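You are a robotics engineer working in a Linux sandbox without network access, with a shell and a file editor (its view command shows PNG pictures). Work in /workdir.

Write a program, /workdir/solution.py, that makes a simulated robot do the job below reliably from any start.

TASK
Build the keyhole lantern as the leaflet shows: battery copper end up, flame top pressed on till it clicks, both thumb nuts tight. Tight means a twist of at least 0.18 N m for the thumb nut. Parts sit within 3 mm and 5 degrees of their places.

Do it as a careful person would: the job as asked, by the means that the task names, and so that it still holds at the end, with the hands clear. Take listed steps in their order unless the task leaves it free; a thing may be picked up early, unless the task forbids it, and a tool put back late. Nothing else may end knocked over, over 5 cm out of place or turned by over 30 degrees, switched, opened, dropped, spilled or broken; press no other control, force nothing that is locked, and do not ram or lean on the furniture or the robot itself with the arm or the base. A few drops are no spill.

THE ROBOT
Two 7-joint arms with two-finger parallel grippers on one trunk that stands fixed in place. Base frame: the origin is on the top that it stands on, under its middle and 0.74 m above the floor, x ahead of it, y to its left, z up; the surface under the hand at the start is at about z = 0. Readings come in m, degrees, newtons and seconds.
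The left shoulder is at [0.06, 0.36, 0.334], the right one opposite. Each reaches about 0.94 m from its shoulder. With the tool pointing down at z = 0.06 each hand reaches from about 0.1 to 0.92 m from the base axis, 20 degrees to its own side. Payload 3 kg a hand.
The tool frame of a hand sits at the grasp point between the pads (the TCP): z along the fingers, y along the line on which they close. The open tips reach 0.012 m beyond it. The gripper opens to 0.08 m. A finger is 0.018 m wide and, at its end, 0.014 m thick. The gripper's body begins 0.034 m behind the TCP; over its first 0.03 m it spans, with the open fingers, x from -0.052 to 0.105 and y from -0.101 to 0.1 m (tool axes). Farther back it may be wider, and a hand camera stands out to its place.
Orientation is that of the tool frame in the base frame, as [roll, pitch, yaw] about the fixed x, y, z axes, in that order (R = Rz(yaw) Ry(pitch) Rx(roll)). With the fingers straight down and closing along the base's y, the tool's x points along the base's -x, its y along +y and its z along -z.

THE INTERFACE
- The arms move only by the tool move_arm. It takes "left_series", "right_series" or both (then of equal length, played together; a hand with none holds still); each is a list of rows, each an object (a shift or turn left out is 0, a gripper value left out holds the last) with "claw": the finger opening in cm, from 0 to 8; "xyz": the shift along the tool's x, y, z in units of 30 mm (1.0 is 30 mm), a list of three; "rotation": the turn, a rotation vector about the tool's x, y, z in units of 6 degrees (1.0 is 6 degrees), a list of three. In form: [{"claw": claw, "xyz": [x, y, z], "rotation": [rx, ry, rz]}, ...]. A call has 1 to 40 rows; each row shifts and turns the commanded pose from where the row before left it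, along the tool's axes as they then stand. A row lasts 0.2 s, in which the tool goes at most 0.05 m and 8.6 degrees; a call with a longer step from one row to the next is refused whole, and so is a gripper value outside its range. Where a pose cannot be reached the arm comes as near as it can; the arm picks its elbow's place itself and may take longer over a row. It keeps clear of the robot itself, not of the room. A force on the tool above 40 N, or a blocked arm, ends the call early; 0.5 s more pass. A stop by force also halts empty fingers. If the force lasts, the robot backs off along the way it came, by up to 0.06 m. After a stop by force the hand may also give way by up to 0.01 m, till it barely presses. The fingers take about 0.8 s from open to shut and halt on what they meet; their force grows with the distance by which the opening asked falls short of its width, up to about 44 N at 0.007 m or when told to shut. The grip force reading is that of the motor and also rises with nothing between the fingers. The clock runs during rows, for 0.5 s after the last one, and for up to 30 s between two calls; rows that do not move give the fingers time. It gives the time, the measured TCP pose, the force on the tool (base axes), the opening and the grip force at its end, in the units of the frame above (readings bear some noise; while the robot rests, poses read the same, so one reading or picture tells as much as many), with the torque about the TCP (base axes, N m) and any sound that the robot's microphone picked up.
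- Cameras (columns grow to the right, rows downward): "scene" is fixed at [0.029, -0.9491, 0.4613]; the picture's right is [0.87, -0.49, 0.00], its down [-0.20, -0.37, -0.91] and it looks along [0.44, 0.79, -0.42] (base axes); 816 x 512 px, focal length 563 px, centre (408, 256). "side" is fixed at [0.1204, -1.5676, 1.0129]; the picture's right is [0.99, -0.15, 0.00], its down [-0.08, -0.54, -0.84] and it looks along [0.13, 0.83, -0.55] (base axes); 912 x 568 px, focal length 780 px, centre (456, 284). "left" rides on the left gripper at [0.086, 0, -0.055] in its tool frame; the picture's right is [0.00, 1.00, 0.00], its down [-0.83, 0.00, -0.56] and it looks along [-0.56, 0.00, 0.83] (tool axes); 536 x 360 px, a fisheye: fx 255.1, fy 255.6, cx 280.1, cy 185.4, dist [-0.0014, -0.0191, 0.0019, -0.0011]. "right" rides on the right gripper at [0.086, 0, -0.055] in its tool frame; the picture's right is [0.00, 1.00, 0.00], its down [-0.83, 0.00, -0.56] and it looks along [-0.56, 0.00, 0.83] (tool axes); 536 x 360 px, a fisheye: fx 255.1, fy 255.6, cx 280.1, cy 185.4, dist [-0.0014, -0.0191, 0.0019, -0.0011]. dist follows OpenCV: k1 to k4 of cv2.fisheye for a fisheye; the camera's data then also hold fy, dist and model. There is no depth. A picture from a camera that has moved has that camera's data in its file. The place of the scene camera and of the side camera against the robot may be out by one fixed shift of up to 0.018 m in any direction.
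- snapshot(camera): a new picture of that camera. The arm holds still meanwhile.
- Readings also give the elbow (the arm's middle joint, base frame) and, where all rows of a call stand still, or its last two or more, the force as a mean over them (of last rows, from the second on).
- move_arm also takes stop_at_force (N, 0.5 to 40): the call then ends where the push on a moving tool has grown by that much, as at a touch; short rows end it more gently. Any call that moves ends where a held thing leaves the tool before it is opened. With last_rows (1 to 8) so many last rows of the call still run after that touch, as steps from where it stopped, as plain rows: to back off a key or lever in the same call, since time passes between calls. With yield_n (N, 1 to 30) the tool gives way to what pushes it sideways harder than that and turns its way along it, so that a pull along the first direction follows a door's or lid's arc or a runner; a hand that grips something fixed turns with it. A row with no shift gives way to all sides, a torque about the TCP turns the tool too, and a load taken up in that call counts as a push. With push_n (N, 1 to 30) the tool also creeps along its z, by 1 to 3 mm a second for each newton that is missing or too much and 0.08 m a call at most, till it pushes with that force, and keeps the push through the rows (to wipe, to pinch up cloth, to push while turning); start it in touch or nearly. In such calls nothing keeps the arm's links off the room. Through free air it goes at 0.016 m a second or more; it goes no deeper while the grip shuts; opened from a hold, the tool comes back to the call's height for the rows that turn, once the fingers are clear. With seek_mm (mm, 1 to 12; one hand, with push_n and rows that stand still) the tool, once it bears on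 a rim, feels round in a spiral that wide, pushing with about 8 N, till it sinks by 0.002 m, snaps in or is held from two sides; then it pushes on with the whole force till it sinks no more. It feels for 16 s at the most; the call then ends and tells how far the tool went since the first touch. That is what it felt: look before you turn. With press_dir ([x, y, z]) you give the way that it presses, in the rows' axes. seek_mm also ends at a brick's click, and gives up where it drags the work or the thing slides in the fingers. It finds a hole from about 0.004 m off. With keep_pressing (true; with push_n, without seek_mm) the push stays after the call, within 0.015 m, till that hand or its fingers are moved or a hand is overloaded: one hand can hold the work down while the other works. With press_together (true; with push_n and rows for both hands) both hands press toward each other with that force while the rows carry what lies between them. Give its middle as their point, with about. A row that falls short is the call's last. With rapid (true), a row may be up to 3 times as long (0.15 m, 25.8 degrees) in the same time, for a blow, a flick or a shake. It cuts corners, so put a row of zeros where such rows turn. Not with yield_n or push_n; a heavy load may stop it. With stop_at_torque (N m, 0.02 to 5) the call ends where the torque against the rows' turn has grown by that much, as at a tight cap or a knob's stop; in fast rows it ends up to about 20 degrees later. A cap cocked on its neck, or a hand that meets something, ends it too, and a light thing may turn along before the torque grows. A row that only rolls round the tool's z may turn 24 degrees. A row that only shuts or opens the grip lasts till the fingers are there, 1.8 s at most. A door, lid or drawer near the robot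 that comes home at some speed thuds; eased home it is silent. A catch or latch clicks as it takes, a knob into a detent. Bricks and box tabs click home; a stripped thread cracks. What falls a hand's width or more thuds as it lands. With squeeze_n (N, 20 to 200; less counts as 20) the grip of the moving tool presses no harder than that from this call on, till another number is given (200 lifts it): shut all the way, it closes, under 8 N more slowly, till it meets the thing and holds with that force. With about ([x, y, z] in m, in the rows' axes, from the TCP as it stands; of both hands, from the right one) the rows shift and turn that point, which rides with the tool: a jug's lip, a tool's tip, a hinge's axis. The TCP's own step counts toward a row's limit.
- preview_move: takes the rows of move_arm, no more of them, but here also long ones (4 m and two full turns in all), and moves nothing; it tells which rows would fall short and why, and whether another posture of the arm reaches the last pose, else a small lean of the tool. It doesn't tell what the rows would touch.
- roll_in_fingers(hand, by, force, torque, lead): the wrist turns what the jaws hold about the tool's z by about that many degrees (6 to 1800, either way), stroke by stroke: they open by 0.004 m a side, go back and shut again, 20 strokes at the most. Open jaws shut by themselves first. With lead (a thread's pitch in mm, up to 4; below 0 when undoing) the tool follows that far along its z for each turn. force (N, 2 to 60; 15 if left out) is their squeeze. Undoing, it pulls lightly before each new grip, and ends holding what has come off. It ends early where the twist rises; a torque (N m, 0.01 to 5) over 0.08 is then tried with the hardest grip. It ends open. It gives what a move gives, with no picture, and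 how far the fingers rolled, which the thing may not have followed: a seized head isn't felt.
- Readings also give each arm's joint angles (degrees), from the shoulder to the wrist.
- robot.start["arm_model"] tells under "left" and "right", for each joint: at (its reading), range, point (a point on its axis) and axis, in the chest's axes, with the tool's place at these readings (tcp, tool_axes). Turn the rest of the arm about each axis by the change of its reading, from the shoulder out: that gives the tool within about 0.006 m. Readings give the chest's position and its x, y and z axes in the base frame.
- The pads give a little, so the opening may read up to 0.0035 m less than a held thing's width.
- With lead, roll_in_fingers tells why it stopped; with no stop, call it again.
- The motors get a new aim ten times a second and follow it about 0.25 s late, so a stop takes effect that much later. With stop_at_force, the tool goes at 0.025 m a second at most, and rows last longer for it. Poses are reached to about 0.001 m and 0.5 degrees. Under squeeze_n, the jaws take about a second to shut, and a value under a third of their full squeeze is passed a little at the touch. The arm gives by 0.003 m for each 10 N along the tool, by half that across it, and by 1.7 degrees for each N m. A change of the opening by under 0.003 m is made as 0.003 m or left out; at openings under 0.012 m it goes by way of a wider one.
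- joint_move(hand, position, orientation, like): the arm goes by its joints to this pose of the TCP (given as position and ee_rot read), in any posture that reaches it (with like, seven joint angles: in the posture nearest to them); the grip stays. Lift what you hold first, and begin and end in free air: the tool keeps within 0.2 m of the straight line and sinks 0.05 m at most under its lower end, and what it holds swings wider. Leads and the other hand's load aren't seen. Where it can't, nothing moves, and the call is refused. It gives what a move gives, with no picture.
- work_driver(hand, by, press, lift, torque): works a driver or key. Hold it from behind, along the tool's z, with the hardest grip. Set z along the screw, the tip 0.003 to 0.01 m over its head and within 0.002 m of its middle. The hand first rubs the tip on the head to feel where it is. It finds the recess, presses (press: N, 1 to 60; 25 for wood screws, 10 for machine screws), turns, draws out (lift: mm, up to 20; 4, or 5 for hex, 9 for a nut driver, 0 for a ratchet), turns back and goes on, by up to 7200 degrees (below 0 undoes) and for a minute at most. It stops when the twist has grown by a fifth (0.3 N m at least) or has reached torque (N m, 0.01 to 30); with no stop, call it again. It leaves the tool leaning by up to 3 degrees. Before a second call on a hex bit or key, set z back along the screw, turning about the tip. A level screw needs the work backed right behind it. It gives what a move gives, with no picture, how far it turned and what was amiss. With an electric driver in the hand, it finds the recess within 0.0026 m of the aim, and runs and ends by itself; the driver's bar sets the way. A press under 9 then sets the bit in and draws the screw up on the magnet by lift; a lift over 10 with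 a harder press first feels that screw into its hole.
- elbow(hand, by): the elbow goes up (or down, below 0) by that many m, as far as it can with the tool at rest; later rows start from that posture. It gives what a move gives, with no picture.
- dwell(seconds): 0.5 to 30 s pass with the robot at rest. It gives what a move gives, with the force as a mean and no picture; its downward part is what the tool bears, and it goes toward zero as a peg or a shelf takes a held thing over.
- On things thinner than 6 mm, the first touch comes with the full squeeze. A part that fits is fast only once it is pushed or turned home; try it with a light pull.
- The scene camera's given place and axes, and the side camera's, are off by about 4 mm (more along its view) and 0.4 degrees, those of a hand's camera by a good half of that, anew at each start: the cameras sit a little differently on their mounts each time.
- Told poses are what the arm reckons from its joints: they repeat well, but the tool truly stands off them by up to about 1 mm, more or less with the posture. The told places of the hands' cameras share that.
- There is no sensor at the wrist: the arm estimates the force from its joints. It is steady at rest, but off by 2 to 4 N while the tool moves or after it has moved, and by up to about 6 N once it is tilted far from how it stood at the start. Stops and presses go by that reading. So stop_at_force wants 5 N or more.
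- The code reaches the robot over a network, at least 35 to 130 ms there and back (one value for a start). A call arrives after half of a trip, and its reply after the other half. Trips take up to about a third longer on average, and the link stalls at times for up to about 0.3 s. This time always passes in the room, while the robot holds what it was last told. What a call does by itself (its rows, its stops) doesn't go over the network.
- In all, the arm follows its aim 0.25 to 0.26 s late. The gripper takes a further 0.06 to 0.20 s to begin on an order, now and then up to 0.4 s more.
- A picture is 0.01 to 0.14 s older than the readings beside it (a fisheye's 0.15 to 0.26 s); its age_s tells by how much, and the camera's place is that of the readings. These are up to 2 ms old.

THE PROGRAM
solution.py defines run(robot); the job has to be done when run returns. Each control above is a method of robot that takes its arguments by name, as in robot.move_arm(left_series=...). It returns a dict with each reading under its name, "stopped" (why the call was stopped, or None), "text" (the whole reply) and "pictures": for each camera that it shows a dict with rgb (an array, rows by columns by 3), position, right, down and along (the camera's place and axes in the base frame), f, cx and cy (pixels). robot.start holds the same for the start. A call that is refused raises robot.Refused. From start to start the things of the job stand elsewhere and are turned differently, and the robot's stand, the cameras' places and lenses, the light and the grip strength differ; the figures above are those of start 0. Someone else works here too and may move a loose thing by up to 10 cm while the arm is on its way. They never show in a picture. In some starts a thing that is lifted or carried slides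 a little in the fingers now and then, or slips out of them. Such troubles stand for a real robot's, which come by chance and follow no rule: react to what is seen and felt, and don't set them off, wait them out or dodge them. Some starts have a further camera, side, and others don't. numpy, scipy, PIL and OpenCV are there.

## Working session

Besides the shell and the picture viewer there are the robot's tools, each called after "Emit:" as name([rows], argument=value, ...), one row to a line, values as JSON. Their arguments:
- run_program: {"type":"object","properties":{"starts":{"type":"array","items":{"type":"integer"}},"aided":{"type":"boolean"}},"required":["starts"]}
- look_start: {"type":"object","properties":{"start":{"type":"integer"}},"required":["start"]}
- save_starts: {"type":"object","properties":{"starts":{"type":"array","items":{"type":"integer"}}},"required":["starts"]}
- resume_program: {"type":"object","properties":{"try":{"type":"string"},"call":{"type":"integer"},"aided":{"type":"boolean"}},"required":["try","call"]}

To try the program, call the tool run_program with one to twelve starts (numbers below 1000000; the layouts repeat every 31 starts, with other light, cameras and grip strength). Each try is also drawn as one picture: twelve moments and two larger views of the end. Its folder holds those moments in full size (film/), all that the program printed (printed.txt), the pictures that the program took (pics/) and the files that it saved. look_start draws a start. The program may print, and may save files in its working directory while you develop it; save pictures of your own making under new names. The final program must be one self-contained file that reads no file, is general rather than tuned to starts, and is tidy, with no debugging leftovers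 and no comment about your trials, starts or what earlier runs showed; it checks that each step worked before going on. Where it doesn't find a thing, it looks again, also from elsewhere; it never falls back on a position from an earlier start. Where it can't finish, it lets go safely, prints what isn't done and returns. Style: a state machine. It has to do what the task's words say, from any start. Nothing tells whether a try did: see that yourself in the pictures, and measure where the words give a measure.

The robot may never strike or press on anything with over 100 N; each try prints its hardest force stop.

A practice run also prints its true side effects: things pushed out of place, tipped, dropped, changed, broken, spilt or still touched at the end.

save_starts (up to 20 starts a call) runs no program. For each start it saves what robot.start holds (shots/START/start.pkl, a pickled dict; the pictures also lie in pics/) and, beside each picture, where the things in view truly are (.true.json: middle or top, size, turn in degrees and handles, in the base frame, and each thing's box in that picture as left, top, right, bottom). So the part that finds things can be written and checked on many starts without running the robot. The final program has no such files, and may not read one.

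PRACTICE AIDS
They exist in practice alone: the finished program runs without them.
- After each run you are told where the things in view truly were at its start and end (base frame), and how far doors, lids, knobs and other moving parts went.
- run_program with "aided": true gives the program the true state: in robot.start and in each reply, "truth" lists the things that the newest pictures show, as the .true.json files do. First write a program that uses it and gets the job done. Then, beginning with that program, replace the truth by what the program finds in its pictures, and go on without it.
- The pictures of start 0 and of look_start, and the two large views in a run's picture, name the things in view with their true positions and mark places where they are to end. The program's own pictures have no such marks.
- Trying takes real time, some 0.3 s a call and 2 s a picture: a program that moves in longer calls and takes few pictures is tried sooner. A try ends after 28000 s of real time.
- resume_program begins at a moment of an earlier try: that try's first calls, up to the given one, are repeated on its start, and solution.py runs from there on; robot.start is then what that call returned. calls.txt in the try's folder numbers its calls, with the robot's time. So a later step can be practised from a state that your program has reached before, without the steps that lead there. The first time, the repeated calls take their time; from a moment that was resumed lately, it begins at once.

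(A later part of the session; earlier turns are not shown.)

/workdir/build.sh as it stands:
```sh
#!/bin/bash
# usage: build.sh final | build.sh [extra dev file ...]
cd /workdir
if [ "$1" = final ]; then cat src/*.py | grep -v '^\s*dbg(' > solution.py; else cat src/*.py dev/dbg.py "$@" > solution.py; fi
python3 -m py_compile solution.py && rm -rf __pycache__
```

```bash
cd /workdir && cat src/60_planning.py
```

```text
# ---------------------------------------------------------------- ways for the arms

CRUISE = 0.24       # how high the lowest point of hand and load travels
FRONT = 0.16        # how far before the stand the hands travel
STEEPEST = 61.0     # how far the fingers may lean from the upright
SHY = 22.0          # how many millimetres the arms keep from the robot of their own accord
TRUNK = (Thing(Shape(drum(22 + 2 * SHY, (60, 1000))), shift(0.015) @ turn('y', -13)),
         Thing(Shape(*(drum(132 + 2 * SHY, (0, 300), x=60, y=side * 360) for side in SIDES)), np.eye(4)))


def crowding(gap, comfort):
    """A cost that is 1 at the comfortable gap and grows fast below it."""
    return (comfort / np.maximum(gap, 1e-5)) ** 2


@dataclass
class Visit:
    """A way down to a tool pose: from a gate high up, along the fingers to a knee, and from there straight down."""
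    gate: np.ndarray
    knee: np.ndarray
    tool: np.ndarray
    twist: float = 0.0      # how far the hand turns to either side when it is there
    drawback: float = 0.0   # what it costs apart from crowding
    posture: np.ndarray = None
    cost: float = np.inf

    @classmethod
    def to(cls, tool, load, straight, twist=0.0, drawback=0.0):
        knee = raised(tool, straight)
        rise = max(CRUISE - transform(knee, np.vstack([load, [0, 0, 0.012]]))[:, 2].min(), 0.0)
        x, y = -tool[:2, 2] * min(rise, 0.15)
        if knee[0, 3] + x < FRONT:
            x, y = FRONT - knee[0, 3], 0.0
        return cls(shift(x, y, rise) @ knee, knee, tool, twist, drawback)

    @property
    def stages(self):
        return [self.gate, self.knee, self.tool, *(self.tool @ turn('z', side * self.twist) for side in SIDES if self.twist)]


class Room:
    """What one arm has to keep clear of, with the other in a given posture."""

    def __init__(self, world, arm, other, other_posture):
        self.arm, self.chain = arm, arm.chain
        self.fixtures = [world.stand, *TRUNK, *world.walls]
        self.cloud = np.vstack([-UP, *(thing.points() for thing in world.things[1:])])
        self.tree = cKDTree(self.cloud)
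        self.other_balls = other.chain.balls(other_posture)[0], other.chain.ball_radii + SHY * MM

    def wide_gaps(self, joints, tools, points):
        """For each posture, the room that the arm and the tool's points have from the fixtures and the robot."""
        links, balls, radii = self.chain.ball_links, self.chain.balls(joints), self.chain.ball_radii
        moving, trunk = (links >= 3) & (links < 7), links <= 2
        centres = np.concatenate([balls[:, moving], points @ tools[:, :3, :3].transpose(0, 2, 1) + tools[:, None, :3, 3]], axis=1)
        sizes = np.concatenate([radii[moving], np.zeros(len(points))])
        outer = np.concatenate([links[moving] == 6, np.ones(len(points), bool)])
        gaps = np.min([fixture.gap(centres.reshape(-1, 3)) for fixture in self.fixtures], axis=0).reshape(len(tools), -1)
        others, other_radii = self.other_balls
        gaps = np.minimum(gaps, (np.linalg.norm(centres[:, :, None] - others, axis=-1) - other_radii).min(axis=-1))
        own = np.linalg.norm(centres[:, outer, None] - balls[:, None, trunk], axis=-1) - radii[trunk]
        gaps[:, outer] = np.minimum(gaps[:, outer], own.min(axis=-1))
        arm = np.minimum(self.tree.query(balls[:, moving], distance_upper_bound=0.2)[0], balls[:, moving, 2]) - radii[moving]
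        return np.minimum((gaps - sizes).min(axis=1), arm.min(axis=1))

    def hand_cost(self, tool, opening):
        """How crowded the fingers and the rest of the hand are by the things on the bench."""
        hand = hand_shape(opening)
        points = transform(inverse(tool), self.cloud[self.cloud[:, 2] > tool[2, 3] - 0.04])
        points = points[hand.bounds.gap(points) < 0.02]
        gaps = np.array([solid.gap(points).min(initial=0.05) for solid in hand.solids])
        height = transform(tool, hand.hull[hand.hull[:, 2] < -0.03])[:, 2].min()
        return crowding(gaps[:FINGER_SOLIDS].min(), 3 * MM) + crowding(min(gaps[FINGER_SOLIDS:].min(), height), 5 * MM)

    def best_visit(self, visits, opening, load, limit=np.inf):
        """The least crowded of the visits, with its posture and cost filled in."""
        hull = hand_shape(opening).hull
        joints, reached = self.chain.postures(np.array([visit.gate for visit in visits]))
        gates, costs = joints, np.zeros(len(visits))
        for tools in np.array([visit.stages for visit in visits]).swapaxes(0, 1):
            joints, there = self.chain.solve(tools, joints, rounds=7)
            reached &= there
            costs = np.maximum(costs, crowding(self.wide_gaps(joints, tools, hull), 20 * MM) + crowding(self.chain.slack(joints), 10.0))
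        costs += [visit.drawback for visit in visits]
        reached &= [not self.arm.is_barred(visit.tool) for visit in visits]
        best = replace(visits[0], cost=np.inf)
        for index in np.argsort(costs):
            if reached[index] and costs[index] < min(best.cost, limit):
                visit = visits[index]
                cost = costs[index] + self.hand_cost(visit.tool, opening)
                if cost < min(best.cost, limit) and lean(visit.tool) < 175:
                    cost = max(cost, *(costs[index] + self.hand_cost(raised(visit.tool, up), opening) for up in (0.02, 0.04, 0.06)))
                    swept = np.vstack([transform(tool, np.vstack([load, hull])) for tool in glide(visit.knee, visit.gate, 0.02)])
                    cost += crowding(self.tree.query(swept, distance_upper_bound=0.1)[0].min(), 10 * MM)
                    cost += crowding(min(fixture.gap(swept).min() for fixture in self.fixtures), 5 * MM)
                if cost < min(best.cost, limit):
                    best = replace(visit, posture=gates[index], cost=cost)
        return best

    def route_cost(self, postures, points):
        joints = np.vstack([np.linspace(before, after, 2 + int(np.abs(after - before).max() / 4))
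                            for before, after in zip(postures, postures[1:])])
        tools = self.chain.tools(joints)
        swept = np.vstack([transform(tool, points) for tool in tools])
        low = min(self.tree.query(swept, distance_upper_bound=0.1)[0].min(), swept[:, 2].min() - 0.1)
        effort = np.abs(np.diff(postures, axis=0)).max(axis=1).sum() / 200 + 0.3 * len(postures)
        return effort + crowding(low, 30 * MM) + crowding(self.wide_gaps(joints, tools, points).min(), 30 * MM)

    def legs(self, start, end):
        """The joints' way from start to end, cut up till the tool keeps near a straight line on each leg."""
        places = self.chain.tools(np.linspace(start, end, 9))[:, :3, 3]
        bulge = np.linalg.norm(places - np.linspace(places[0], places[-1], 9), axis=1).max()
        if bulge < 0.09 and places[:, 2].min() > min(places[0, 2], places[-1, 2]) - 0.025:
            return [end]
        return self.legs(start, (start + end) / 2) + self.legs((start + end) / 2, end)

    def route(self, start, end, points):
        """The postures by which the arm gets from start to end through free air."""
        ends = np.array([start, end])
        lifted, _ = self.chain.solve(raised(self.chain.tools(ends), 0.12), ends)
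        hubs = [shift(x, y * self.arm.outward, 0.48) @ hand_down(0) for x, y in ((0.34, 0.1), (0.33, 0.4))]
        hubs, _ = self.chain.postures(np.array(hubs))
        hubs[:, 6] = ends[:, 6].mean()
        options = [[start, *via, end] for via in ([], lifted[:1], lifted[1:], lifted, hubs[:1], hubs[1:])]
        options += [[start, lifted[0], hub, lifted[1], end] for hub in hubs]
        strays = np.random.default_rng(0).normal(ends.mean(axis=0), (25, 15, 25, 20, 30, 25, 30), (150, 7))
        options += [[start, stray, end] for stray in strays[self.chain.slack(strays) > 5]]
        costs = []
        for option in options:
            costs.append(self.route_cost(np.array(option), points))
            if min(costs) < max(3, len(costs) / 3):
                break
        dbg('   route', len(costs), round(min(costs), 1))
        if min(costs) > 100:
            raise Refusal('no free way for the arm')
        postures = options[np.argmin(costs)]
        return [leg for pair in zip(postures, postures[1:]) for leg in self.legs(*pair)]


# ---------------------------------------------------------------- how to take a part to its place

@dataclass
class Plan:
    arm: Arm
    part: Thing
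    reach: np.ndarray   # the tool's pose in the part's frame, before the fingers close
    grip: np.ndarray    # the part's pose in the tool's frame, once they have closed
    pick: Visit
    goal: Step          # its step, or a stop on the bench on the way there
    seat: np.ndarray
    cost: float
    place: Visit = None
    origin: np.ndarray = None   # where the part was taken up
    misses: int = 0             # how often it has not gone in, or not got tight
    threaded: bool = False      # whether it may have caught on its rod, so that the lantern would come along
    thread: float = 0.0         # millimetres that it has yet to be screwed down
    mended: bool = False        # whether it has had a second go at its seat
    returning: bool = False     # whether it is on its way back to its origin


def open_for(kind, margin):
    return min(OPEN, (kind.width + 2 * margin) * MM)


def grasps(part):
    """For each way to hold the part, upright ones first: its cost, its roll, and the tool poses with their grips."""
    kind, twins = part.kind, part.kind.twins(part.pose)
    floor, unturned = part.points()[:, 2].min() + 1.5 * MM, 90 * (lean(part.pose) > 110)
    slants = sorted(itertools.product(np.arange(-180, 180, 7.5), kind.rolls), key=lambda slant: np.hypot(slant[0], 4 * slant[1]))
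    for (pitch, roll), (rank, (x, z)), facing in itertools.product(slants, enumerate(kind.holds), kind.facings):
        hold, options = kind.hold(x, z, facing, pitch), []
        for twin in twins:
            tool = twin @ hold
            if abs(tool[2, 1]) < 0.12 and lean(tool) > 180 - STEEPEST:
                tool = raised(tool, max(tool[2, 3] - 12 * MM, floor) - tip_height(tool))
                options.append((tool @ turn('x', roll), inverse(tool) @ twin))
                slant = max(180 - lean(tool), abs(pitch) - unturned)
        if options:
            yield (slant / 20) ** 2 + (roll / 5) ** 2 + rank, turn('x', roll), options


def put_downs(kind, grip, seat, goal):
    """The visits that would bring a part in the given grip to its seat."""
    load = transform(grip, kind.shape.hull)
    tools = goal.poses(seat) @ inverse(grip)
    short = goal.short(tools[0])
    straight = (goal.depth + goal.hover) * MM + 0.02 - short
    if goal.twist:
        # The strokes clear the handle only with the camera along it, and the rod shows best from outside.
        return [Visit.to(raised(tool, short), load, straight, goal.twist, 2 - 2 * tool[:3, 0] @ seat[:3, 0]) for tool in tools
                if lean(tool) > 172 and abs(tool[:3, 1] @ seat[:3, 1]) > 0.997]
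    steepest = 32 if goal.depth and kind.stands else STEEPEST
    tools = [tool for tool in tools if lean(tool) > 180 - steepest and abs(tool[2, 1]) < 0.15]
    return [Visit.to(raised(tool, short), load, straight, drawback=np.interp(lean(tool @ grip), (0, 20, 30, 180), (0, 2, 13, 28)))
            for tool in tools]


def placing(room, kind, grip, seat, goal, limit=np.inf):
    """The best of the put-downs."""
    visits = [visit for visit in put_downs(kind, grip, seat, goal) if visit.drawback < limit]
    return room.best_visit(visits, open_for(kind, 4), transform(grip, kind.shape.hull), limit) if visits else Visit(None, None, None)


def cheapest_plan(rooms, part, goal, seat, limit):
    """The best plan under the limit for taking the part to the seat; with no goal, only for taking it up."""
    best, kind, ways = None, part.kind, []
    for awkward, roll, options in grasps(part):
        if awkward < limit:
            drawbacks = [visit.drawback for visit in put_downs(kind, options[0][1], seat, goal)] if goal else [0.0]
            ways.append((awkward + min(drawbacks, default=np.inf), awkward, roll, options))
    for (least, awkward, roll, options), room in itertools.product(sorted(ways, key=lambda way: way[0]), rooms):
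        if least > limit or np.linalg.norm(part.pose[:3, 3] - room.chain.shoulder) > 0.92:
            continue
        tool, grip = options[0]
        load = transform(grip, kind.shape.hull)
        visits = [Visit.to(option, load, max(0.06, tool[2, 3] + 0.03 - part.pose[2, 3] * kind.stands)) for option, _ in options]
        pick = room.best_visit(visits, open_for(kind, 6), load, limit - least)
        cost = awkward + pick.cost
        grip = next(grip for tool, grip in options if tool is pick.tool)
        if goal and cost < limit:
            cost += placing(room, kind, grip, seat, goal, limit - cost).cost
        if cost < limit:
            best, limit = Plan(room.arm, part, inverse(grip) @ roll, grip, pick, goal, seat, cost), cost
    return best


class Planner:
    """Chooses the next part to move, the arm for it and the grasp."""

    LIMIT = 60.0        # no plan may cost more
    DETOUR = 8.0        # the cost of standing a part on a clear spot on its way

    def __init__(self, world, arms):
        self.world, self.arms = world, arms

    def rooms(self, world):
        return [Room(world, arm, other, other.berth_posture) for arm, other in (self.arms, self.arms[::-1])]

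    def clear_spots(self, part):
        """The few places on the bench, in easy reach, with most room around them."""
        others = np.vstack([thing.points() for thing in [*self.world.things, self.world.walls[1]] if thing is not part])
        spots = np.array(list(itertools.product(np.arange(0.18, 0.6, 0.02), np.arange(-0.58, 0.59, 0.02))))
        reach = np.min([np.linalg.norm(spots - arm.chain.shoulder[:2], axis=1) for arm in self.arms], axis=0)
        spots = spots[(reach > 0.32) & [self.world.on_bench(shift(*spot), 0.1) for spot in spots]]
        room = cKDTree(others[:, :2]).query(spots)[0] - np.linalg.norm(part.shape.bounds.half[:2])
        room = np.minimum(room, 0.11) - 0.03 * np.linalg.norm(spots - part.pose[:2, 3], axis=1)
        chosen = []
        for spot in spots[np.argsort(-room)][:np.count_nonzero(room > 0)]:
            if len(chosen) < 3 and all(np.linalg.norm(spot - other) > 0.06 for other in chosen):
                chosen.append(spot)
        return [shift(*spot) for spot in chosen]

    def detour(self, rooms, part, limit):
        """The best plan for putting the part on a clear spot, as nearly upright as can be."""
        best = None
        for spot in self.clear_spots(part) if part.kind.stands and limit > 0 else []:
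            if plan := cheapest_plan(rooms, part, stopover(part), spot, limit):
                best, limit = plan, plan.cost - 1.5
        return best

    def rescue(self, rooms, step):
        """A plan for moving out a part that the step would shut in, if there is one."""
        ahead = copy(self.world)
        ahead.built = {**self.world.built, step: Thing(step.kind.shape, self.world.seat(step))}
        later = self.rooms(ahead)
        for part in self.world.loose:
            if part.kind.holds and part.kind is not step.kind and distance(part.pose, ahead.base.pose) < 0.25:
                if cheapest_plan(later, part, None, None, 3.0):
                    continue
                now = cheapest_plan(rooms, part, None, None, self.LIMIT)
                if now and not cheapest_plan(later, part, None, None, now.cost + 3) and (plan := self.detour(rooms, part, now.cost + 10)):
                    return plan
        return None

    def revisit(self, rooms, step):
        """The best plan for bringing an empty hand to the step's part, which is in its place."""
        best, limit, seat = None, self.LIMIT, self.world.seat(step)
        for room in rooms:
            place = placing(room, step.kind, step.kind.plain_grip, seat, step, limit)
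            if place.cost < limit:
                best = Plan(room.arm, self.world.built[step], None, step.kind.plain_grip, None, step, seat, place.cost, place)
                limit = place.cost
        return best

    def fetch(self, rooms, step, limit):
        """The best plan for bringing one of the step's parts to its seat, or to a clear spot on the way there."""
        best, parts = None, [thing for thing in self.world.loose if thing.kind is step.kind]
        for part in parts:
            if plan := cheapest_plan(rooms, part, step, self.world.seat(step), limit):
                best, limit = plan, plan.cost - 0.5
        for part in parts:
            if plan := self.detour(rooms, part, limit - self.DETOUR):
                best, limit = plan, plan.cost + self.DETOUR
        return best

    def make_way(self, rooms, step, limit):
        """A plan for moving out a part without which the step's part could be had under the limit, if there is one."""
        def remoteness(thing):
            return min((distance(thing.pose, part.pose) for part in self.world.loose if part.kind is step.kind), default=np.inf)

        cleared = copy(self.world)
        for other in sorted(self.world.loose, key=remoteness):
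            if other.kind.holds and other.kind.stands and 0 < remoteness(other) < 0.22:
                cleared.loose = [thing for thing in cleared.loose if thing is not other]
                if self.fetch(self.rooms(cleared), step, limit) and (plan := self.detour(rooms, other, limit)):
                    return plan
        return None

    def next_plan(self, step):
        rooms = self.rooms(self.world)
        if step in self.world.built:
            return self.revisit(rooms, step)
        if plan := self.rescue(rooms, step):
            return plan
        plan = self.fetch(rooms, step, self.LIMIT)
        cost = plan.cost if plan else self.LIMIT
        return cost > 2 * self.DETOUR and self.make_way(rooms, step, cost) or plan
```

```bash
cd /workdir && cat src/38_world.py; grep -E "TEST" runs/038_start{2,21,6}/log.txt | cut -c1-220 | head -60
```

```text
# ---------------------------------------------------------------- what stands where

RESTING = spread((5, 5, 0.3), (0.05, 0.05, 3))
LEANING = spread((2, 2, 1), (1.5, 1.5, 2))
SNUG = 2.5 * MM     # how near its seat a part has to be seen
LEAFLET = Shape(box((-2, 60), 425, (0, 306)))


def resting(thing, freedom=RESTING):
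    """The thing's pose as an unknown that is free along the bench's axes, however the thing lies."""
    return Unknown(thing, 'pose', freedom, pose(rotation=thing.pose[:3, :3].T))


def leanings(where):
    return [where @ turn(axis, angle) for axis in 'xy' for angle in (-6, -4, -2, 2, 4, 6)]


def merit(thing, views, scene):
    """How well the views bear the thing out: from about 0.4 up it is there, under 0.3 it is not."""
    return edge_support(thing, views, scene) * np.clip(colour_support(thing, views, scene) / 0.65, 0.5, 1.0)


def evidence(thing, views, scene):
    """How many more of the thing's edge points the views bear out than chance would; in doubt, it stands upright."""
    surplus = sum(len(Trace(thing, view, scene, 2)) for view in views) * (edge_support(thing, views, scene) - 0.3)
    return surplus * (1.15 if lean(thing.pose) < 10 else 1.0)


class World:
    """What the robot believes to stand on the bench."""

    SURE, PLAIN, CERTAIN = 0.4, 0.55, 0.68

    def __init__(self):
        self.stand = Thing(stand_shape(), np.eye(4))
        self.bench = self.base = None
        self.loose = []
        self.built = {}
        self.tried = set()      # the steps whose parts have been brought to their seats

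    @property
    def lantern(self):
        return [self.base, *self.built.values()] if self.base else []

    @property
    def things(self):
        return [self.stand, *self.lantern, *self.loose]

    @property
    def walls(self):
        """The wall and the leaflet; until they are seen, the nearest that they could be."""
        poses = [self.bench.pose] if self.bench else [turn('z', yaw) @ shift(0.48) for yaw in (-16, 16)]
        return [Thing(shape, where @ tilt) for where in poses
                for shape, tilt in ((BENCH.shape, np.eye(4)), (LEAFLET, turn('y', 29)))]

    def missing(self, kind):
        return kind.count - sum(thing.kind is kind for thing in self.things)

    def on_bench(self, where, margin=0.0):
        x, y, _ = transform(inverse(self.bench.pose), where[:3, 3])
        return -0.62 + margin < x < 0.19 - margin and abs(y) < 0.64 - margin

    def is_free(self, thing):
        """Whether it takes up no room that is known to be taken."""
        cores = transform(thing.pose, thing.shape.core)
        return all(np.mean(other.gap(cores) < (-4 * MM if other is self.base else 0)) < 0.25 for other in self.things[1:])

    @property
    def tops(self):
        """The things with flat tops, each with the height of its top."""
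        return {thing: thing.pose[2, 3] + thing.kind.top * MM for thing in self.things[1:] if thing.kind.top}

    def ground(self, place):
        """The height of what lies under the place: the bench, or a flat thing on it."""
        return max((top for thing, top in self.tops.items() if thing.gap([*place[:2], top - MM]) < 0), default=0.0)

    def candidates(self, kind, stances, overhead, heights=(0.0,)):
        """The likeliest poses for a thing of the kind, in any of the stances and on ground of any of the heights."""
        def allowed(where):
            borne = abs(self.ground(kind.middle(where)) - height) < MM
            return borne and self.on_bench(where) and self.is_free(replace(model, pose=where))

        for height, stance in itertools.product(heights, stances):
            model = Thing(kind.shape, raised(kind.lying(stance), height))
            yaws = kind.yaws(stance, min(12.0, 0.5 / np.ptp(model.points()[:, :2], axis=0).max()))
            yield from overhead.places(model, yaws, 2 if height else 4, allowed)

    def best_of(self, kind, poses, views, freedom=RESTING):
        """The thing that the views bear out best, fitted from each of the poses, and its merit."""
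        found = []
        for where in poses:
            thing = Thing(kind.shape, where, kind)
            fit([thing], views, self.things, [resting(thing, freedom)], (4, 3, 2))
            if self.is_free(thing):
                found.append((thing, merit(thing, views, self.things)))
        return max(found, key=lambda pair: pair[1], default=(None, 0.0))

    def restance(self, thing, views):
        """Gives the thing the stance that the views bear out best, and tells whether that is another one."""
        kind, place, found = thing.kind, thing.kind.middle(thing.pose), [thing]
        scene = [other for other in self.things if other is not thing]
        for stance in kind.stances if kind.stands and kind.fallen else []:
            for yaw in kind.yaws(stance, 20):
                found.append(replace(thing, pose=shift(*place[:2], self.ground(place)) @ turn('z', yaw) @ kind.lying(stance)))
                fit(found[-1:], views, scene, [resting(found[-1], spread((5, 5, 0.3), (0.05, 0.05, 10)))], (8, 4, 2))
        best = max(found, key=lambda other: max(evidence(other, views, scene), 0))
        dbg('   stances', round(evidence(thing, views, scene)), round(evidence(best, views, scene)), show(best.pose))
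        if changed := lean(inverse(thing.pose) @ best.pose) > 5 and merit(best, views, scene) > self.SURE:
            thing.pose = best.pose
        return changed

    def refit(self, thing, views):
        """Fits a loose thing where it was seen before, upright or else leaning, and gives its merit."""
        self.loose.remove(thing)
        before = thing.pose
        fit([thing], views, self.things, [resting(thing, spread((3, 3, 0.7), (0.05, 0.05, 2)))], (8, 4, 2))
        score = merit(thing, views, self.things)
        if score < self.PLAIN:
            leaning, better = self.best_of(thing.kind, leanings(before), views, LEANING)
            dbg('   leaning', round(score, 2), round(better, 2), leaning and show(leaning.pose))
            if better > max(score + 0.15, self.SURE):
                thing.pose, score = leaning.pose, better
        self.loose.append(thing)
        return score

    def search(self, kind, overhead, step):
        """Looks for one more thing of the kind: in the rack, at the step's seat, standing, fallen, or on another thing."""
        slots = [rack.pose @ slot for rack in self.loose if rack.kind is RACK for owner, slot in RACK_SLOTS if owner is kind]
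        slots = [where for slot in slots if self.is_free(Thing(kind.shape, slot)) for where in (slot, *leanings(slot))]
        if step in self.tried and step.kind is kind:
            slots += [raised(self.seat(step), up * MM) for up in np.arange(0, step.depth + 4, 3)]
        stages = ((slots, self.CERTAIN), (self.candidates(kind, [np.eye(4)] * kind.stands, overhead), self.CERTAIN),
                  (self.candidates(kind, kind.fallen, overhead), self.PLAIN),
                  (self.candidates(kind, kind.stances, overhead, self.tops.values() if kind.holds else ()), 0))
        best, bar = None, self.SURE
        for poses, enough in stages:
            thing, score = self.best_of(kind, poses, overhead.views)
            dbg('search', kind.name, round(score, 2), thing and show(thing.pose))
            if score > bar:
                best, bar = thing, score
            if bar > enough:
                break
        if best:
            self.restance(best, overhead.views)
        return best

    def find_fixtures(self, overhead):
        """Finds the bench by its leaflet, and the base on it; they also show how the cameras are mounted."""
        views = overhead.views
        poses = overhead.places(Thing(BENCH.shape, np.eye(4)), np.arange(-30, 30, 0.75), 3, lambda where: where[0, 3] > 0.3)
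        benches = [Thing(BENCH.shape, where, BENCH) for where in poses]
        for bench in benches:
            fit([bench], views, [], [resting(bench)], (8, 4, 2))
        self.bench = max(benches, key=lambda bench: edge_support(bench, views, []), default=None)
        if self.bench:
            self.base, _ = self.best_of(BASE, self.candidates(BASE, [np.eye(4)], overhead), views)
        if self.base:
            self.adjust(views)
            dbg('fixtures', show(self.bench.pose), edge_support(self.bench, views, []), show(self.base.pose), merit(self.base, views, []))
        if not self.base or min(edge_support(self.bench, views, []), merit(self.base, views, [])) < 0.3:
            self.bench = self.base = None

    def find_rack(self, overhead):
        """Finds the rack along with the posts and panels in it, which hide much of it."""
        def stocked(where):
            rack = Thing(RACK.shape, where, RACK)
            parts = [Thing(kind.shape, where @ slot, kind) for kind, slot in RACK_SLOTS if self.missing(kind)]
            fit([rack], views, self.things + parts, [resting(rack)], (4, 3, 2))
            for part in parts:
                part.pose = rack.pose @ inverse(where) @ part.pose
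            scores = [merit(thing, views, self.things + [rack, *parts]) for thing in (rack, *parts)]
            dbg('rack', show(rack.pose), np.round(scores, 2))
            return sorted(zip(scores, (rack, *parts)), key=lambda pair: -pair[0])

        views = overhead.views
        poses = [twin for where in itertools.islice(self.candidates(RACK, [np.eye(4)], overhead), 2) for twin in RACK.twins(where)]
        for score, thing in max(map(stocked, poses), key=lambda pairs: sum(score for score, _ in pairs), default=[]):
            if score > 0.25 and self.missing(thing.kind):
                self.loose.append(thing)

    def adjust(self, views):
        """Fits the things and the cameras' mounts to all the views at once."""
        things = [self.bench, *self.things[1:]]
        free = [self.bench, *self.loose] if self.built else things
        unknowns = [Unknown(camera, 'mount', MOUNTING) for camera in {view.camera for view in views}]
        unknowns += [resting(thing, spread((3, 3, 0.1), (0.03, 0.03, 2))) for thing in free]
        fit(things, views, self.things, unknowns, (3, 2, 2), fingers=True)

    def take_stock(self, views, step):
        """Keeps the things that the views bear out, and looks for the others."""
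        overhead = Overhead(views)
        if not self.base:
            self.find_fixtures(overhead)
        if not self.base:
            return
        merits = {thing: self.refit(thing, views) for thing in list(self.loose)}
        dbg('merits', [(thing.kind.name, round(score, 2)) for thing, score in merits.items()])
        self.loose = [thing for thing in self.loose if merits[thing] > self.PLAIN]
        if self.missing(RACK):
            self.find_rack(overhead)
        for kind in LOOSE_KINDS:
            while self.missing(kind) and (thing := self.search(kind, overhead, step)):
                self.loose.append(thing)
        for thing, score in merits.items():
            if score > 0.25 and self.missing(thing.kind) and self.is_free(thing):
                self.loose.append(thing)
        self.adjust(views)

    def sits(self, part, step):
        """Whether the part is where the step wants it."""
        seats = step.kind.twins(self.seat(step))
        return part.kind is step.kind and distance(part.pose, seats[0]) < SNUG and any(
            lean(part.pose) < 3 and angle_between(part.pose, seat) < 8 for seat in seats)

    def seat(self, step):
        """Where the step's part belongs, following the parts that take it as they truly stand."""
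        seat = self.base.pose @ step.seat
        if not step.guides:
            return seat
        points = np.array([[transform(where, [0, 0, (step.place[2] + step.depth - guide.place[2]) * MM])
                            for where in (self.base.pose @ guide.seat, self.built[guide].pose)] for guide in step.guides])
        meant, found = points[:, 0], points[:, 1]
        skew = wrap(heading(found[-1] - found[0]) - heading(meant[-1] - meant[0]))
        return shift(*(found - meant).mean(axis=0)[:2]) @ seat @ turn('z', skew)
runs/038_start2/log.txt:[729 1437s]    TEST dry [0.11 0.4 ] [ 0.11 -0.  ] [ 0.11 -0.  ]
runs/038_start2/log.txt:[734 1444s]    TEST grip [0.16 0.2 ] [0.09 0.2 ] [0.18 0.2 ]
runs/038_start2/log.txt:[739 1451s]    TEST dry [0.18 0.3 ] [0.19 0.1 ] [0.19 0.1 ]
runs/038_start2/log.txt:[744 1459s]    TEST grip [-0.06  0.1 ] [-0.11  0.1 ] [-0.02  0.1 ]
runs/038_start2/log.txt:[751 1478s]    TEST dry [0.06 0.4 ] [ 0.06 -0.  ] [ 0.05 -0.  ]
runs/038_start2/log.txt:[756 1486s]    TEST grip [0.06 0.1 ] [ 0. -0.] [ 0.07 -0.  ]
runs/038_start2/log.txt:[761 1493s]    TEST dry [0.16 0.4 ] [0.14 0.2 ] [0.14 0.2 ]
runs/038_start2/log.txt:[766 1501s]    TEST grip [ 0.13 -0.  ] [ 0.14 -0.  ] [ 0.14 -0.  ]
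runs/038_start2/log.txt:[793 1538s]    TEST dry [0.18 0.51] [0.13 0.11] [0.14 0.11]
runs/038_start2/log.txt:[798 1546s]    TEST grip [0.35 0.21] [0.19 0.21] [0.08 0.21]
runs/038_start2/log.txt:[803 1553s]    TEST dry [0.09 0.11] [ 0.07 -0.29] [ 0.07 -0.29]
runs/038_start2/log.txt:[808 1560s]    TEST grip [0.28 0.11] [0.2  0.11] [0.18 0.11]
runs/038_start2/log.txt:[815 1580s]    TEST dry [0.06 0.41] [0.05 0.01] [0.04 0.01]
runs/038_start2/log.txt:[820 1587s]    TEST grip [ 0.38 -0.49] [ 0.45 -0.29] [0.25 0.21]
runs/038_start2/log.txt:[825 1594s]    TEST dry [0.24 0.11] [ 0.23 -0.29] [ 0.24 -0.29]
runs/038_start2/log.txt:[830 1602s]    TEST grip [ 0.28 -0.09] [ 0.27 -0.09] [ 0.17 -0.09]
runs/038_start21/log.txt:[1100 1688s]    TEST dry [-0.06  1.22] [-0.08  0.72] [-0.07  0.72]
runs/038_start21/log.txt:[1105 1697s]    TEST grip [ 0.25 -0.48] [ 0.15 -0.38] [-0.07 -0.18]
runs/038_start21/log.txt:[1110 1704s]    TEST dry [-0.06  0.52] [-0.04  0.12] [-0.04  0.12]
runs/038_start21/log.txt:[1115 1712s]    TEST grip [ 0.13 -0.18] [0.06 0.02] [-0.11  0.02]
runs/038_start21/log.txt:[1122 1734s]    TEST dry [-0.04  0.22] [-0.04 -0.18] [-0.04 -0.18]
runs/038_start21/log.txt:[1127 1742s]    TEST grip [-0.12  0.12] [-0.15 -0.18] [-0.12 -0.18]
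runs/038_start21/log.txt:[1132 1749s]    TEST dry [-0.11  0.42] [-0.1   0.02] [-0.11  0.02]
runs/038_start21/log.txt:[1137 1757s]    TEST grip [-0.21  0.42] [-0.23  0.22] [-0.2   0.22]
runs/038_start21/log.txt:[1165 1805s]    TEST dry [0.08 0.53] [0.06 0.43] [0.07 0.43]
runs/038_start21/log.txt:[1170 1813s]    TEST grip [ 0.08 -0.07] [ 0.06 -0.07] [0.12 0.03]
runs/038_start21/log.txt:[1175 1820s]    TEST dry [0.12 0.53] [0.11 0.13] [0.11 0.13]
runs/038_start21/log.txt:[1180 1828s]    TEST grip [ 0.17 -0.17] [ 0.1  -0.17] [ 0.14 -0.17]
runs/038_start21/log.txt:[1198 1886s]    TEST dry [0.01 0.03] [ 0.01 -0.37] [ 0.02 -0.37]
runs/038_start21/log.txt:[1203 1896s]    TEST grip [-0.07  0.13] [-0.04  0.13] [0.03 0.13]
runs/038_start21/log.txt:[1208 1903s]    TEST dry [0.   0.43] [0.01 0.03] [-0.01  0.03]
runs/038_start21/log.txt:[1213 1911s]    TEST grip [0.08 0.13] [0.04 0.03] [0.06 0.03]
```

```bash
cd /workdir && cat dev/x_fall.py dev/mk.py dev/dbg.py; grep -vE "route|drift" runs/038_start2/log.txt | awk -F'[][ ]' '$2>=700 && $2<=840' | cut -c1-200
```

```text
def harness(robot, names, drops, seed=0, heights=(0.0, 0.1)):
    b = Builder(robot); b.steps[:] = [s for s in b.steps if s.kind.name in names]
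    rng = np.random.default_rng(seed); left = Counter(drops); leave = Builder.leave
    def dropping(self):
        p = self.plan
        if _LOG['state'] == 'GRASP' and p.origin is not None and lean(p.origin) < 10 and left[p.part.kind.name] > 0:
            left[p.part.kind.name] -= 1
            way = glide(self.visit.knee, self.visit.gate, 0.01); at = way[min(int(rng.uniform(*heights) / 0.01), len(way) - 1)]
            p.arm.move(self.visit.knee, at)
            p.arm.move(at @ turn('y', rng.uniform(-14, 14) * p.part.kind.stands))
            p.arm.grip(OPEN); raise Trouble('DROPPED ON PURPOSE')
        leave(self)
    Builder.leave = dropping
    tighten = Builder.tighten
    def testing(self):
        arm = self.plan.arm
        if self.plan.misses in (0, 2, 4):
            for grip in (open_for(NUT, 2.5), 0) * 2:
                self.surround(-25); arm.roll(50, grip, squeeze_n=NUT_SQUEEZE); a = arm.reading('ft_torque')[2], tw(inverse(arm.aim) @ arm.tool)[5]
                self.link.call('dwell', seconds=1); c = arm.reading('ft_torque')[2], tw(inverse(arm.aim) @ arm.tool)[5]
                arm.grip(open_for(NUT, 2.5), squeeze_n=200); self.link.call('dwell', seconds=0.5); d = arm.reading('ft_torque')[2], tw(inverse(arm.aim) @ arm.tool)[5]
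                dbg('   TEST', 'dry' if grip else 'grip', *np.round([a, c, d], 3))
        if self.plan.misses == 4:
            self.fastened.add(self.plan.goal); return State.RELEASE
        state = tighten(self)
        if state is State.RELEASE: self.plan.misses = 4; return State.TIGHTEN
        return state
    Builder.tighten = testing
    b.run()
"""usage: mk.py harness.py 'START: expr' ... builds a solution that runs expr (with robot) at that start (<31)."""
import sys,pickle,subprocess
out=open(sys.argv[1]).read()+'\ndef run(robot):\n    here = np.array(robot.start["left_position"])\n'
for a in sys.argv[2:]:
    s,e=a.split(':',1); p=pickle.load(open(f'/workdir/shots/{int(s)}/start.pkl','rb'))['left_position']
    out+=f'    if np.abs(here - {list(map(float,p))}).max() < 0.002: return {e.strip()}\n'
open('/tmp/_h.py','w').write(out); subprocess.run(['bash','/workdir/build.sh','/tmp/_h.py'])


import time as _time
_LOG = {'file': None, 'link': None, 'calls': 0, 't0': _time.time()}
def show(T): return f"({T[0,3]*1000:.1f},{T[1,3]*1000:.1f},{T[2,3]*1000:.1f}) yaw {heading(T[:3,0]):.1f} lean {lean(T):.1f}"
def tw(T): t = twist_between(np.eye(4), T); return np.round(np.r_[t[:3] * 1000, np.degrees(t[3:])], 2)
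np.set_printoptions(suppress=True, linewidth=200)
def dbg(*a):
    if _LOG['file'] is None: _LOG['file'] = open('log.txt', 'w')
    print(f"[{_LOG['calls']} {_LOG['link'].readings['time_s'] if _LOG['link'] else 0:.0f}s]", *a, file=_LOG['file'], flush=True)
_call = Link.call
def _counted(self, control, **kw):
    _LOG['link'] = self
    reply = _call(self, control, **kw); _LOG['calls'] += 1
    if control == 'preview_move' and 'fall short' in reply['text']: dbg('   preview:', reply['text'][:250])
    if reply.get('stopped'): dbg('   stopped:', reply['stopped'][:110])
    extra = [l for l in reply['text'].split('\n') if control != 'snapshot' and not l.startswith(('time_s', 'left_', 'right_', 'chest', 'stop', 'left joints', 'right joints', 'every row'))]
    if extra and control != 'preview_move': dbg('   said:', control, ' | '.join(extra)[:400])
    if reply.get('truth'): _LOG['truth'] = reply['truth']
    return reply
Link.call = _counted

def truth_of(part):
    T = _LOG.get('truth')
    if not T: return ''
    T = T['things'] if isinstance(T, dict) and 'things' in T else T
    try:
        c = transform(part.pose, part.shape.bounds.centre)
        ts = [t for t in T if part.kind.name.split()[-1] in t['name']]
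        t = min(ts, key=lambda t: np.linalg.norm(np.array(t['centre']) - c))
        return f"TRUE-est {np.round((np.array(t['centre']) - c) * 1000, 1)} yaw {t['yaw'] - heading(part.pose[:3, 0]):.1f} tilt {t['tilt']} z {t['foot_top_z']}"
    except Exception as e:
        return f'(no truth {type(e).__name__})'
def probe(b):
    if not _LOG.get('truth'): return ''
    view = b.plan.arm.look()
    return truth_of(Thing(b.plan.part.shape, view.tool @ b.plan.grip, b.plan.part.kind))

import pickle as _pickle
_DUMP = {'records': [], 'pending': None, 'builder': None}
_init = Builder.__init__
def _remember(self, robot):
    _init(self, robot); _DUMP['builder'] = self
Builder.__init__ = _remember
_look = Arm.look
def _looked(self):
    _flush()
    view = _look(self)
    _DUMP['pending'] = dict(call=_LOG['calls'], side=self.side, tool=view.tool, opening=self.opening, told=view.told, joints=self.joints, truth=_LOG.get('truth'), state=_LOG.get('state'), view=view)
    return view
Arm.look = _looked
def _flush():
    rec, b = _DUMP['pending'], _DUMP['builder']
    if rec is None: return
    _DUMP['pending'] = None
    view = rec.pop('view')
    rec.update(mount=view.camera.mount, drift=view.drift, tint=view.camera.bench_tint, things=[(id(t), t.kind.name, t.pose.copy()) for t in [b.world.bench, *b.world.things[1:]] if t])
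    if b.plan: rec.update(part=(id(b.plan.part), b.plan.part.kind.name, b.plan.part.pose.copy()), grip=b.plan.grip, goal=b.plan.goal.name)
    _DUMP['records'].append(rec)
    _pickle.dump(_DUMP['records'], open('looks.pkl', 'wb'))
_call2 = Link.call
def _flushed(self, control, **kw):
    _flush()
    return _call2(self, control, **kw)
Link.call = _flushed
_dbg = dbg
def dbg(*a):
    if a and isinstance(a[0], str) and a[0] in State.__members__: _LOG['state'] = a[0]
    _dbg(*a)
    if a and isinstance(a[0], str) and a[0] in State.__members__: _checkpoint(a[0])

import io as _io, zlib as _zlib
def _named(b):
    names = {('class', k): v for k, v in globals().items() if isinstance(v, type) and k in 'Thing Camera Chain Arm World Planner Plan Visit Step Shape Solid Link'.split()}
    for kind in (BENCH, BASE, RACK, *LOOSE_KINDS): names['kind', kind.name] = kind; names['shape', kind.name] = kind.shape
    for step in b.steps: names['step', step.name] = step
    names['link',] = b.link; names['stand',] = b.world.stand; names['steps',] = b.steps
    for arm in b.arms: names['chain', arm.side] = arm.chain
    return names
def _checkpoint(state):
    b = _DUMP['builder']; ids = {id(v): k for k, v in _named(b).items()}
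    class P(_pickle.Pickler):
        def persistent_id(self, o): return ('none',) if isinstance(o, View) else ('class', o.__name__) if isinstance(o, type) and o is globals().get(o.__name__) and o.__module__ == Thing.__module__ else ids.get(id(o))
    f = _io.BytesIO(); P(f).dump(b.__dict__)
    with open('states.pkl', 'ab') as out: _pickle.dump((_LOG['calls'], b.link.readings['time_s'], state, _zlib.compress(f.getvalue())), out)
def _restore(robot, calls, blob):
    b = Builder(robot); names = _named(b)
    class U(_pickle.Unpickler):
        def persistent_load(self, k): return globals()[k[1]] if k[0] == 'class' else names.get(k)
    fresh = dict(b.__dict__)
    b.__dict__.update(U(_io.BytesIO(_zlib.decompress(blob))).load())
    for old, new in zip([*fresh['arms'], fresh['world'], fresh['planner']], [*b.arms, b.world, b.planner]): new.__dict__ = {**old.__dict__, **new.__dict__}
    b.views = []; _LOG['calls'] = calls; _LOG['link'] = b.link
    return b
[700 1384s]    back [-0.27 -0.39 -0.03] -0.2
[701 1387s]    stroke 2.67 [-0.17 -0.32  0.19] [-1.1  0.5  0.4] 21.3 0.3
[702 1389s]    back [-0.23 -0.12 -0.06] -0.1
[704 1392s]    stroke 2.39 [-0.28 -0.31  0.07] [-1.3  0.9  1.3] 21.0 0.5
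[705 1394s]    back [-0.32 -0.37 -0.03] -0.0
[707 1397s]    stroke 2.11 [-0.11 -0.41  0.19] [-1.8  0.5  0.8] 21.3 0.3
[708 1399s]    back [-0.28 -0.21  0.16] -0.0
[710 1402s]    stroke 1.83 [-0.19 -0.29  0.07] [-1.6  1.2  0.7] 21.0 0.4
[711 1404s]    back [-0.21 -0.27  0.13] -0.0
[712 1406s]    stroke 1.56 [-0.11 -0.38  0.08] [-1.5  1.1  0. ] 20.9 0.4
[713 1408s]    back [-0.26 -0.37  0.09] -0.0
[714 1410s]    stroke 1.28 [-0.22 -0.27  0.16] [0.1 0.9 1.3] 20.9 0.4
[715 1412s]    back [-0.22 -0.2   0.05] 0.1
[717 1415s]    stroke 1.0 [-0.14 -0.39  0.16] [-2.9  0.5  0. ] 20.9 0.3
[718 1417s]    back [-0.18 -0.13  0.11] -0.0
[719 1419s]    stroke 0.72 [-0.1  -0.16  0.08] [-0.8 -0.2  1.3] 21.1 0.3
[720 1421s]    back [-0.02 -0.33  0.15] -0.2
[721 1424s]    stroke 0.44 [-0.11 -0.31  0.19] [-1.7  1.1 -0.1] 20.8 -0.1
[722 1427s]    back [-0.24 -0.24  0.06] 0.4
[723 1429s]    stroke 0.17 [-0.24 -0.19  0.1 ] [0.4 2.  1.3] 21.2 0.4
[724 1431s]    back [-0.07 -0.28  0.12] 0.1
[724 1431s] TIGHTEN thumb nut
[729 1437s]    TEST dry [0.11 0.4 ] [ 0.11 -0.  ] [ 0.11 -0.  ]
[734 1444s]    TEST grip [0.16 0.2 ] [0.09 0.2 ] [0.18 0.2 ]
[739 1451s]    TEST dry [0.18 0.3 ] [0.19 0.1 ] [0.19 0.1 ]
[744 1459s]    TEST grip [-0.06  0.1 ] [-0.11  0.1 ] [-0.02  0.1 ]
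[746 1472s]    stopped: the twist at the wrist rose to the torque asked for
[746 1472s]    said: roll_in_fingers fingers rolled: 2.0 | strokes: 2
[746 1472s]    tight 0 
[746 1472s] TIGHTEN thumb nut
[751 1478s]    TEST dry [0.06 0.4 ] [ 0.06 -0.  ] [ 0.05 -0.  ]
[756 1486s]    TEST grip [0.06 0.1 ] [ 0. -0.] [ 0.07 -0.  ]
[761 1493s]    TEST dry [0.16 0.4 ] [0.14 0.2 ] [0.14 0.2 ]
[766 1501s]    TEST grip [ 0.13 -0.  ] [ 0.14 -0.  ] [ 0.14 -0.  ]
[766 1501s] RELEASE thumb nut
[768 1502s] CHECK thumb nut
[770 1503s]    checked [ 0.15 -0.03 -0.    0.01  0.02 -0.  ] 0.82 
[771 1505s] CHOOSE thumb nut
[771 1505s] plan thumb nut 1 right (309.9,67.6,190.0) yaw -81.4 lean 179.9 0.6
[771 1505s] REVISIT thumb nut
[777 1511s] SCREW thumb nut
[779 1515s]    stroke 1.0 [-0.34 -0.4   0.13] [0.5 0.2 1.7] 21.2 0.21
[780 1517s]    back [-0.23 -0.16 -0.01] -0.49
[781 1520s]    stroke 0.72 [-0.15 -0.4   0.17] [-2.2  0.1  0.9] 20.5 -0.19
[782 1522s]    back [-0.12 -0.33  0.08] -0.29
[784 1525s]    stroke 0.44 [-0.2  -0.29  0.09] [ 0.7 -0.5  0. ] 21.0 0.11
[785 1527s]    back [ 0.01 -0.19  0.04] -0.09
[787 1530s]    stroke 0.17 [-0.31 -0.15  0.19] [-0.3  1.9  1.9] 21.0 0.01
[788 1532s]    back [-0.19 -0.18 -0.04] 0.11
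[788 1532s] TIGHTEN thumb nut
[793 1538s]    TEST dry [0.18 0.51] [0.13 0.11] [0.14 0.11]
[798 1546s]    TEST grip [0.35 0.21] [0.19 0.21] [0.08 0.21]
[803 1553s]    TEST dry [0.09 0.11] [ 0.07 -0.29] [ 0.07 -0.29]
[808 1560s]    TEST grip [0.28 0.11] [0.2  0.11] [0.18 0.11]
[810 1574s]    stopped: the twist at the wrist rose to the torque asked for
[810 1574s]    said: roll_in_fingers fingers rolled: 11.0 | strokes: 2
[810 1574s]    tight 0 
[810 1574s] TIGHTEN thumb nut
[815 1580s]    TEST dry [0.06 0.41] [0.05 0.01] [0.04 0.01]
[820 1587s]    TEST grip [ 0.38 -0.49] [ 0.45 -0.29] [0.25 0.21]
[825 1594s]    TEST dry [0.24 0.11] [ 0.23 -0.29] [ 0.24 -0.29]
[830 1602s]    TEST grip [ 0.28 -0.09] [ 0.27 -0.09] [ 0.17 -0.09]
[830 1602s] RELEASE thumb nut
[832 1604s] CHECK thumb nut
[834 1605s]    checked [ 0.12  0.1  -0.    0.01  0.01 -0.  ] 0.78 
[835 1606s] CHOOSE thumb nut
[835 1606s] FINISH thumb nut
```

```bash
cd /workdir && ls runs/038_start2 runs/037_start6 | head -40; cat runs/038_start2/printed.txt | tail; grep -h -A1 "stopped: the twist" runs/03[67]*/log.txt | grep rolled | sed 's/.*fingers rolled/rolled/' | sort | uniq -c | sort -k3 -n | head -50
```

```text
runs/037_start6:
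calls.txt
film
film.png
log.txt
looks.pkl
pics
printed.txt
solution.py
states.pkl

runs/038_start2:
calls.txt
film
film.png
log.txt
looks.pkl
pics
printed.txt
solution.py
states.pkl
grasp: DROPPED ON PURPOSE
grasp: DROPPED ON PURPOSE
grasp: DROPPED ON PURPOSE
settle: the thumb nut is not where it was
The lantern is built.
      5 rolled: 1.0 | strokes: 2
     12 rolled: 2.0 | strokes: 2
      1 rolled: 11.0 | strokes: 2
      1 rolled: 12.0 | strokes: 2
      1 rolled: 17.0 | strokes: 2
      1 rolled: 18.0 | strokes: 2
      1 rolled: 21.0 | strokes: 2
      1 rolled: 22.0 | strokes: 2
      1 rolled: 30.0 | strokes: 2
      1 rolled: 38.0 | strokes: 2
      1 rolled: 39.0 | strokes: 2
```

```bash
cd /workdir && for d in runs/03[67]_start*; do echo "$d grip $(grep -m1 'width' $d/log.txt | awk '{print $5}'): $(grep -E 'rolled|tight [0-9]' $d/log.txt | sed -E 's/.*rolled: ([0-9.-]+) \| strokes: ([0-9]+).*/\1\/\2/; s/.*tight ([0-9]+).*/T\1;/' | head -24 | tr '\n' ' ')"; done
```

```text
runs/036_start0 grip 43.8: 2.0/2 T0; 2.0/2 T0; 
runs/036_start1 grip 23.5: 
runs/036_start11 grip 37.4: 38.0/2 T0; 2.0/2 T0; 
runs/036_start12 grip : 
runs/036_start17 grip 24.7: 
runs/036_start5 grip 39.7: 2.0/2 T0; 2.0/2 T0; 
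runs/036_start6 grip 27.5: 
runs/036_start9 grip 40.9: 11.0/2 T0; 2.0/2 T0; 
runs/037_start1 grip 24.4: 
runs/037_start10 grip 24.3: 2.0/2 T0; 1.0/2 T0; 
runs/037_start12 grip 32.2: 18.0/2 T0; 1.0/2 T0; 
runs/037_start13 grip 45.0: 
runs/037_start14 grip 32.2: 2.0/2 T0; 1.0/2 T0; 
runs/037_start15 grip 43.8: 39.0/2 T0; 1.0/2 T0; 
runs/037_start16 grip 25.7: 2.0/2 T0; 21.0/2 T0; 
runs/037_start17 grip 24.9: 12.0/2 T0; 2.0/2 T0; 
runs/037_start2 grip 21.0: 2.0/2 T0; 1.0/2 T0; 
runs/037_start4 grip 41.3: 2.0/2 T0; 22.0/2 T0; 
runs/037_start6 grip 28.0: 50.0/2 50.0/2 17.0/2 T2; 50.0/1 50.0/1 50.0/1 50.0/1 50.0/1 50.0/1 50.0/1 50.0/1 50.0/1 50.0/1 50.0/2 50.0/1 50.0/1 50.0/1 50.0/1 50.0/1 50.0/1 50.0/1 50.0/1 50.0/1 
runs/037_start8 grip 27.8: 
```

```bash
cd /workdir && cat dev/odd.py dev/st.py; for s in 6 23; do echo "=== $s"; N=70 W=190 python3 dev/odd.py 038_start$s; done
```

```text
"""Prints the unusual lines of runs' logs."""
import sys,re
for d in sys.argv[1:]:
    goal=''; out=[]
    for l in open(d+'/log.txt'):
        l=re.sub(r' +',' ',l.strip()).replace('[ ','['); w=l.split('] ',1)[-1].split()
        if not w: continue
        f=[float(x) for x in re.findall(r'-?\d+\.?\d*',l.split('] ',1)[-1])]
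        if w[0]=='plan': goal=' '.join(w[1:w.index(next(x for x in w if x in('left','right')))])
        odd=(w[0]=='held' and (f[0]<0.4 or (f[1]>f[0] and max(map(abs,f[2:]))>1.2)) or w[0] in('else','TROUBLE','barred','tamped','RETRY','leaning','refused')
             or w[0]=='checked' and (len(f)<7 or f[6]<0.5 or max(map(abs,f[:3]))>1.6) or w[0]=='located' and (f[6]<0.45 or max(map(abs,f[:3]))>3) or 'thud' in l or 'crack' in l or 'limit' in l
             or w[0]=='drift' and max(map(abs,f[:3]))>2.0 or w[0]=='plan' and f[-1]>12)
        if odd: out.append(f'{goal}: {l[:int(__import__("os").environ.get("W",110))]}')
    print('==',d); print('\n'.join(out[:int(__import__("os").environ.get("N",16))]))
"""Restores a Builder from a run's states.pkl, offline."""
exec(open('/workdir/dev/looks.py').read())
_keep=dbg
exec(open('/workdir/dev/dbg.py').read())
dbg=_keep
class R: pass
def states(run):
    f=open(f'{run}/states.pkl','rb'); out=[]
    try:
        while True: out.append(pickle.load(f))
    except EOFError: return out
def restore(run,call=None,state='CHOOSE'):
    n,t,st,blob=next(s for s in states(run) if (call is None or s[0]>=call) and (state is None or s[2]==state))
    r=R(); r.start=pickle.load(open(f'/workdir/shots/{int(run.split("start")[-1])%31}/start.pkl','rb'))
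    return _restore(r,n,blob)
def gap_parts(self,joints,tools,points):
    links, balls, radii = self.chain.ball_links, self.chain.balls(joints), self.chain.ball_radii
    moving, trunk = (links >= 3) & (links < 7), links <= 2
    centres = np.concatenate([balls[:, moving], points @ tools[:, :3, :3].transpose(0, 2, 1) + tools[:, None, :3, 3]], axis=1)
    sizes = np.concatenate([radii[moving], np.zeros(len(points))])
    outer = np.concatenate([links[moving] == 6, np.ones(len(points), bool)])
    g=[(f.gap(centres.reshape(-1,3)).reshape(len(tools),-1)-sizes).min(1) for f in self.fixtures[:3]]
    others, other_radii = self.other_balls
    g.append(((np.linalg.norm(centres[:, :, None] - others, axis=-1) - other_radii).min(axis=-1)-sizes).min(1))
    own = np.linalg.norm(centres[:, outer, None] - balls[:, None, trunk], axis=-1) - radii[trunk]
    g.append((own.min(-1)-sizes[outer]).min(1))
    return np.array(g).T*1000
def explain(b,part):
  for room in b.planner.rooms(b.world):
    for awk,roll,options in grasps(part):
        tool,grip=options[0]; load_=transform(grip,part.kind.shape.hull); op=open_for(part.kind,6)
        visits=[Visit.to(o,load_,max(0.06,tool[2,3]+0.03)) for o,_ in options]
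        joints,reached=room.chain.postures(np.array([v.gate for v in visits])); G=[];S=[]
        for tools in np.array([v.stages for v in visits]).swapaxes(0,1):
            joints,there=room.chain.solve(tools,joints,rounds=7); reached&=there
            G.append(gap_parts(room,joints,tools,hand_shape(op).hull)); S.append(room.chain.slack(joints))
        A=np.array(G); G=np.min(G,0); S=np.min(S,0)
        H=np.array([room.hand_cost(v.tool,op) for v in visits])
        if (reached&(H<100)).any():
            i=np.argmax(np.where(reached&(H<100),np.minimum(G.min(1),2*S),-1e9)); print(room.arm.side,round(180-lean(tool)),G[i].round(),'stages',A[:,i].min(1).round(),'slack',S[i].round(),'hand',H[i].round(1),show(visits[i].tool))
=== 6
=== 23Traceback (most recent call last):
  File "/workdir/dev/odd.py", line 5, in <module>
    for l in open(d+'/log.txt'):
             ~~~~^^^^^^^^^^^^^^
FileNotFoundError: [Errno 2] No such file or directory: '038_start6/log.txt'
Traceback (most recent call last):
  File "/workdir/dev/odd.py", line 5, in <module>
    for l in open(d+'/log.txt'):
             ~~~~^^^^^^^^^^^^^^
FileNotFoundError: [Errno 2] No such file or directory: '038_start23/log.txt'
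```

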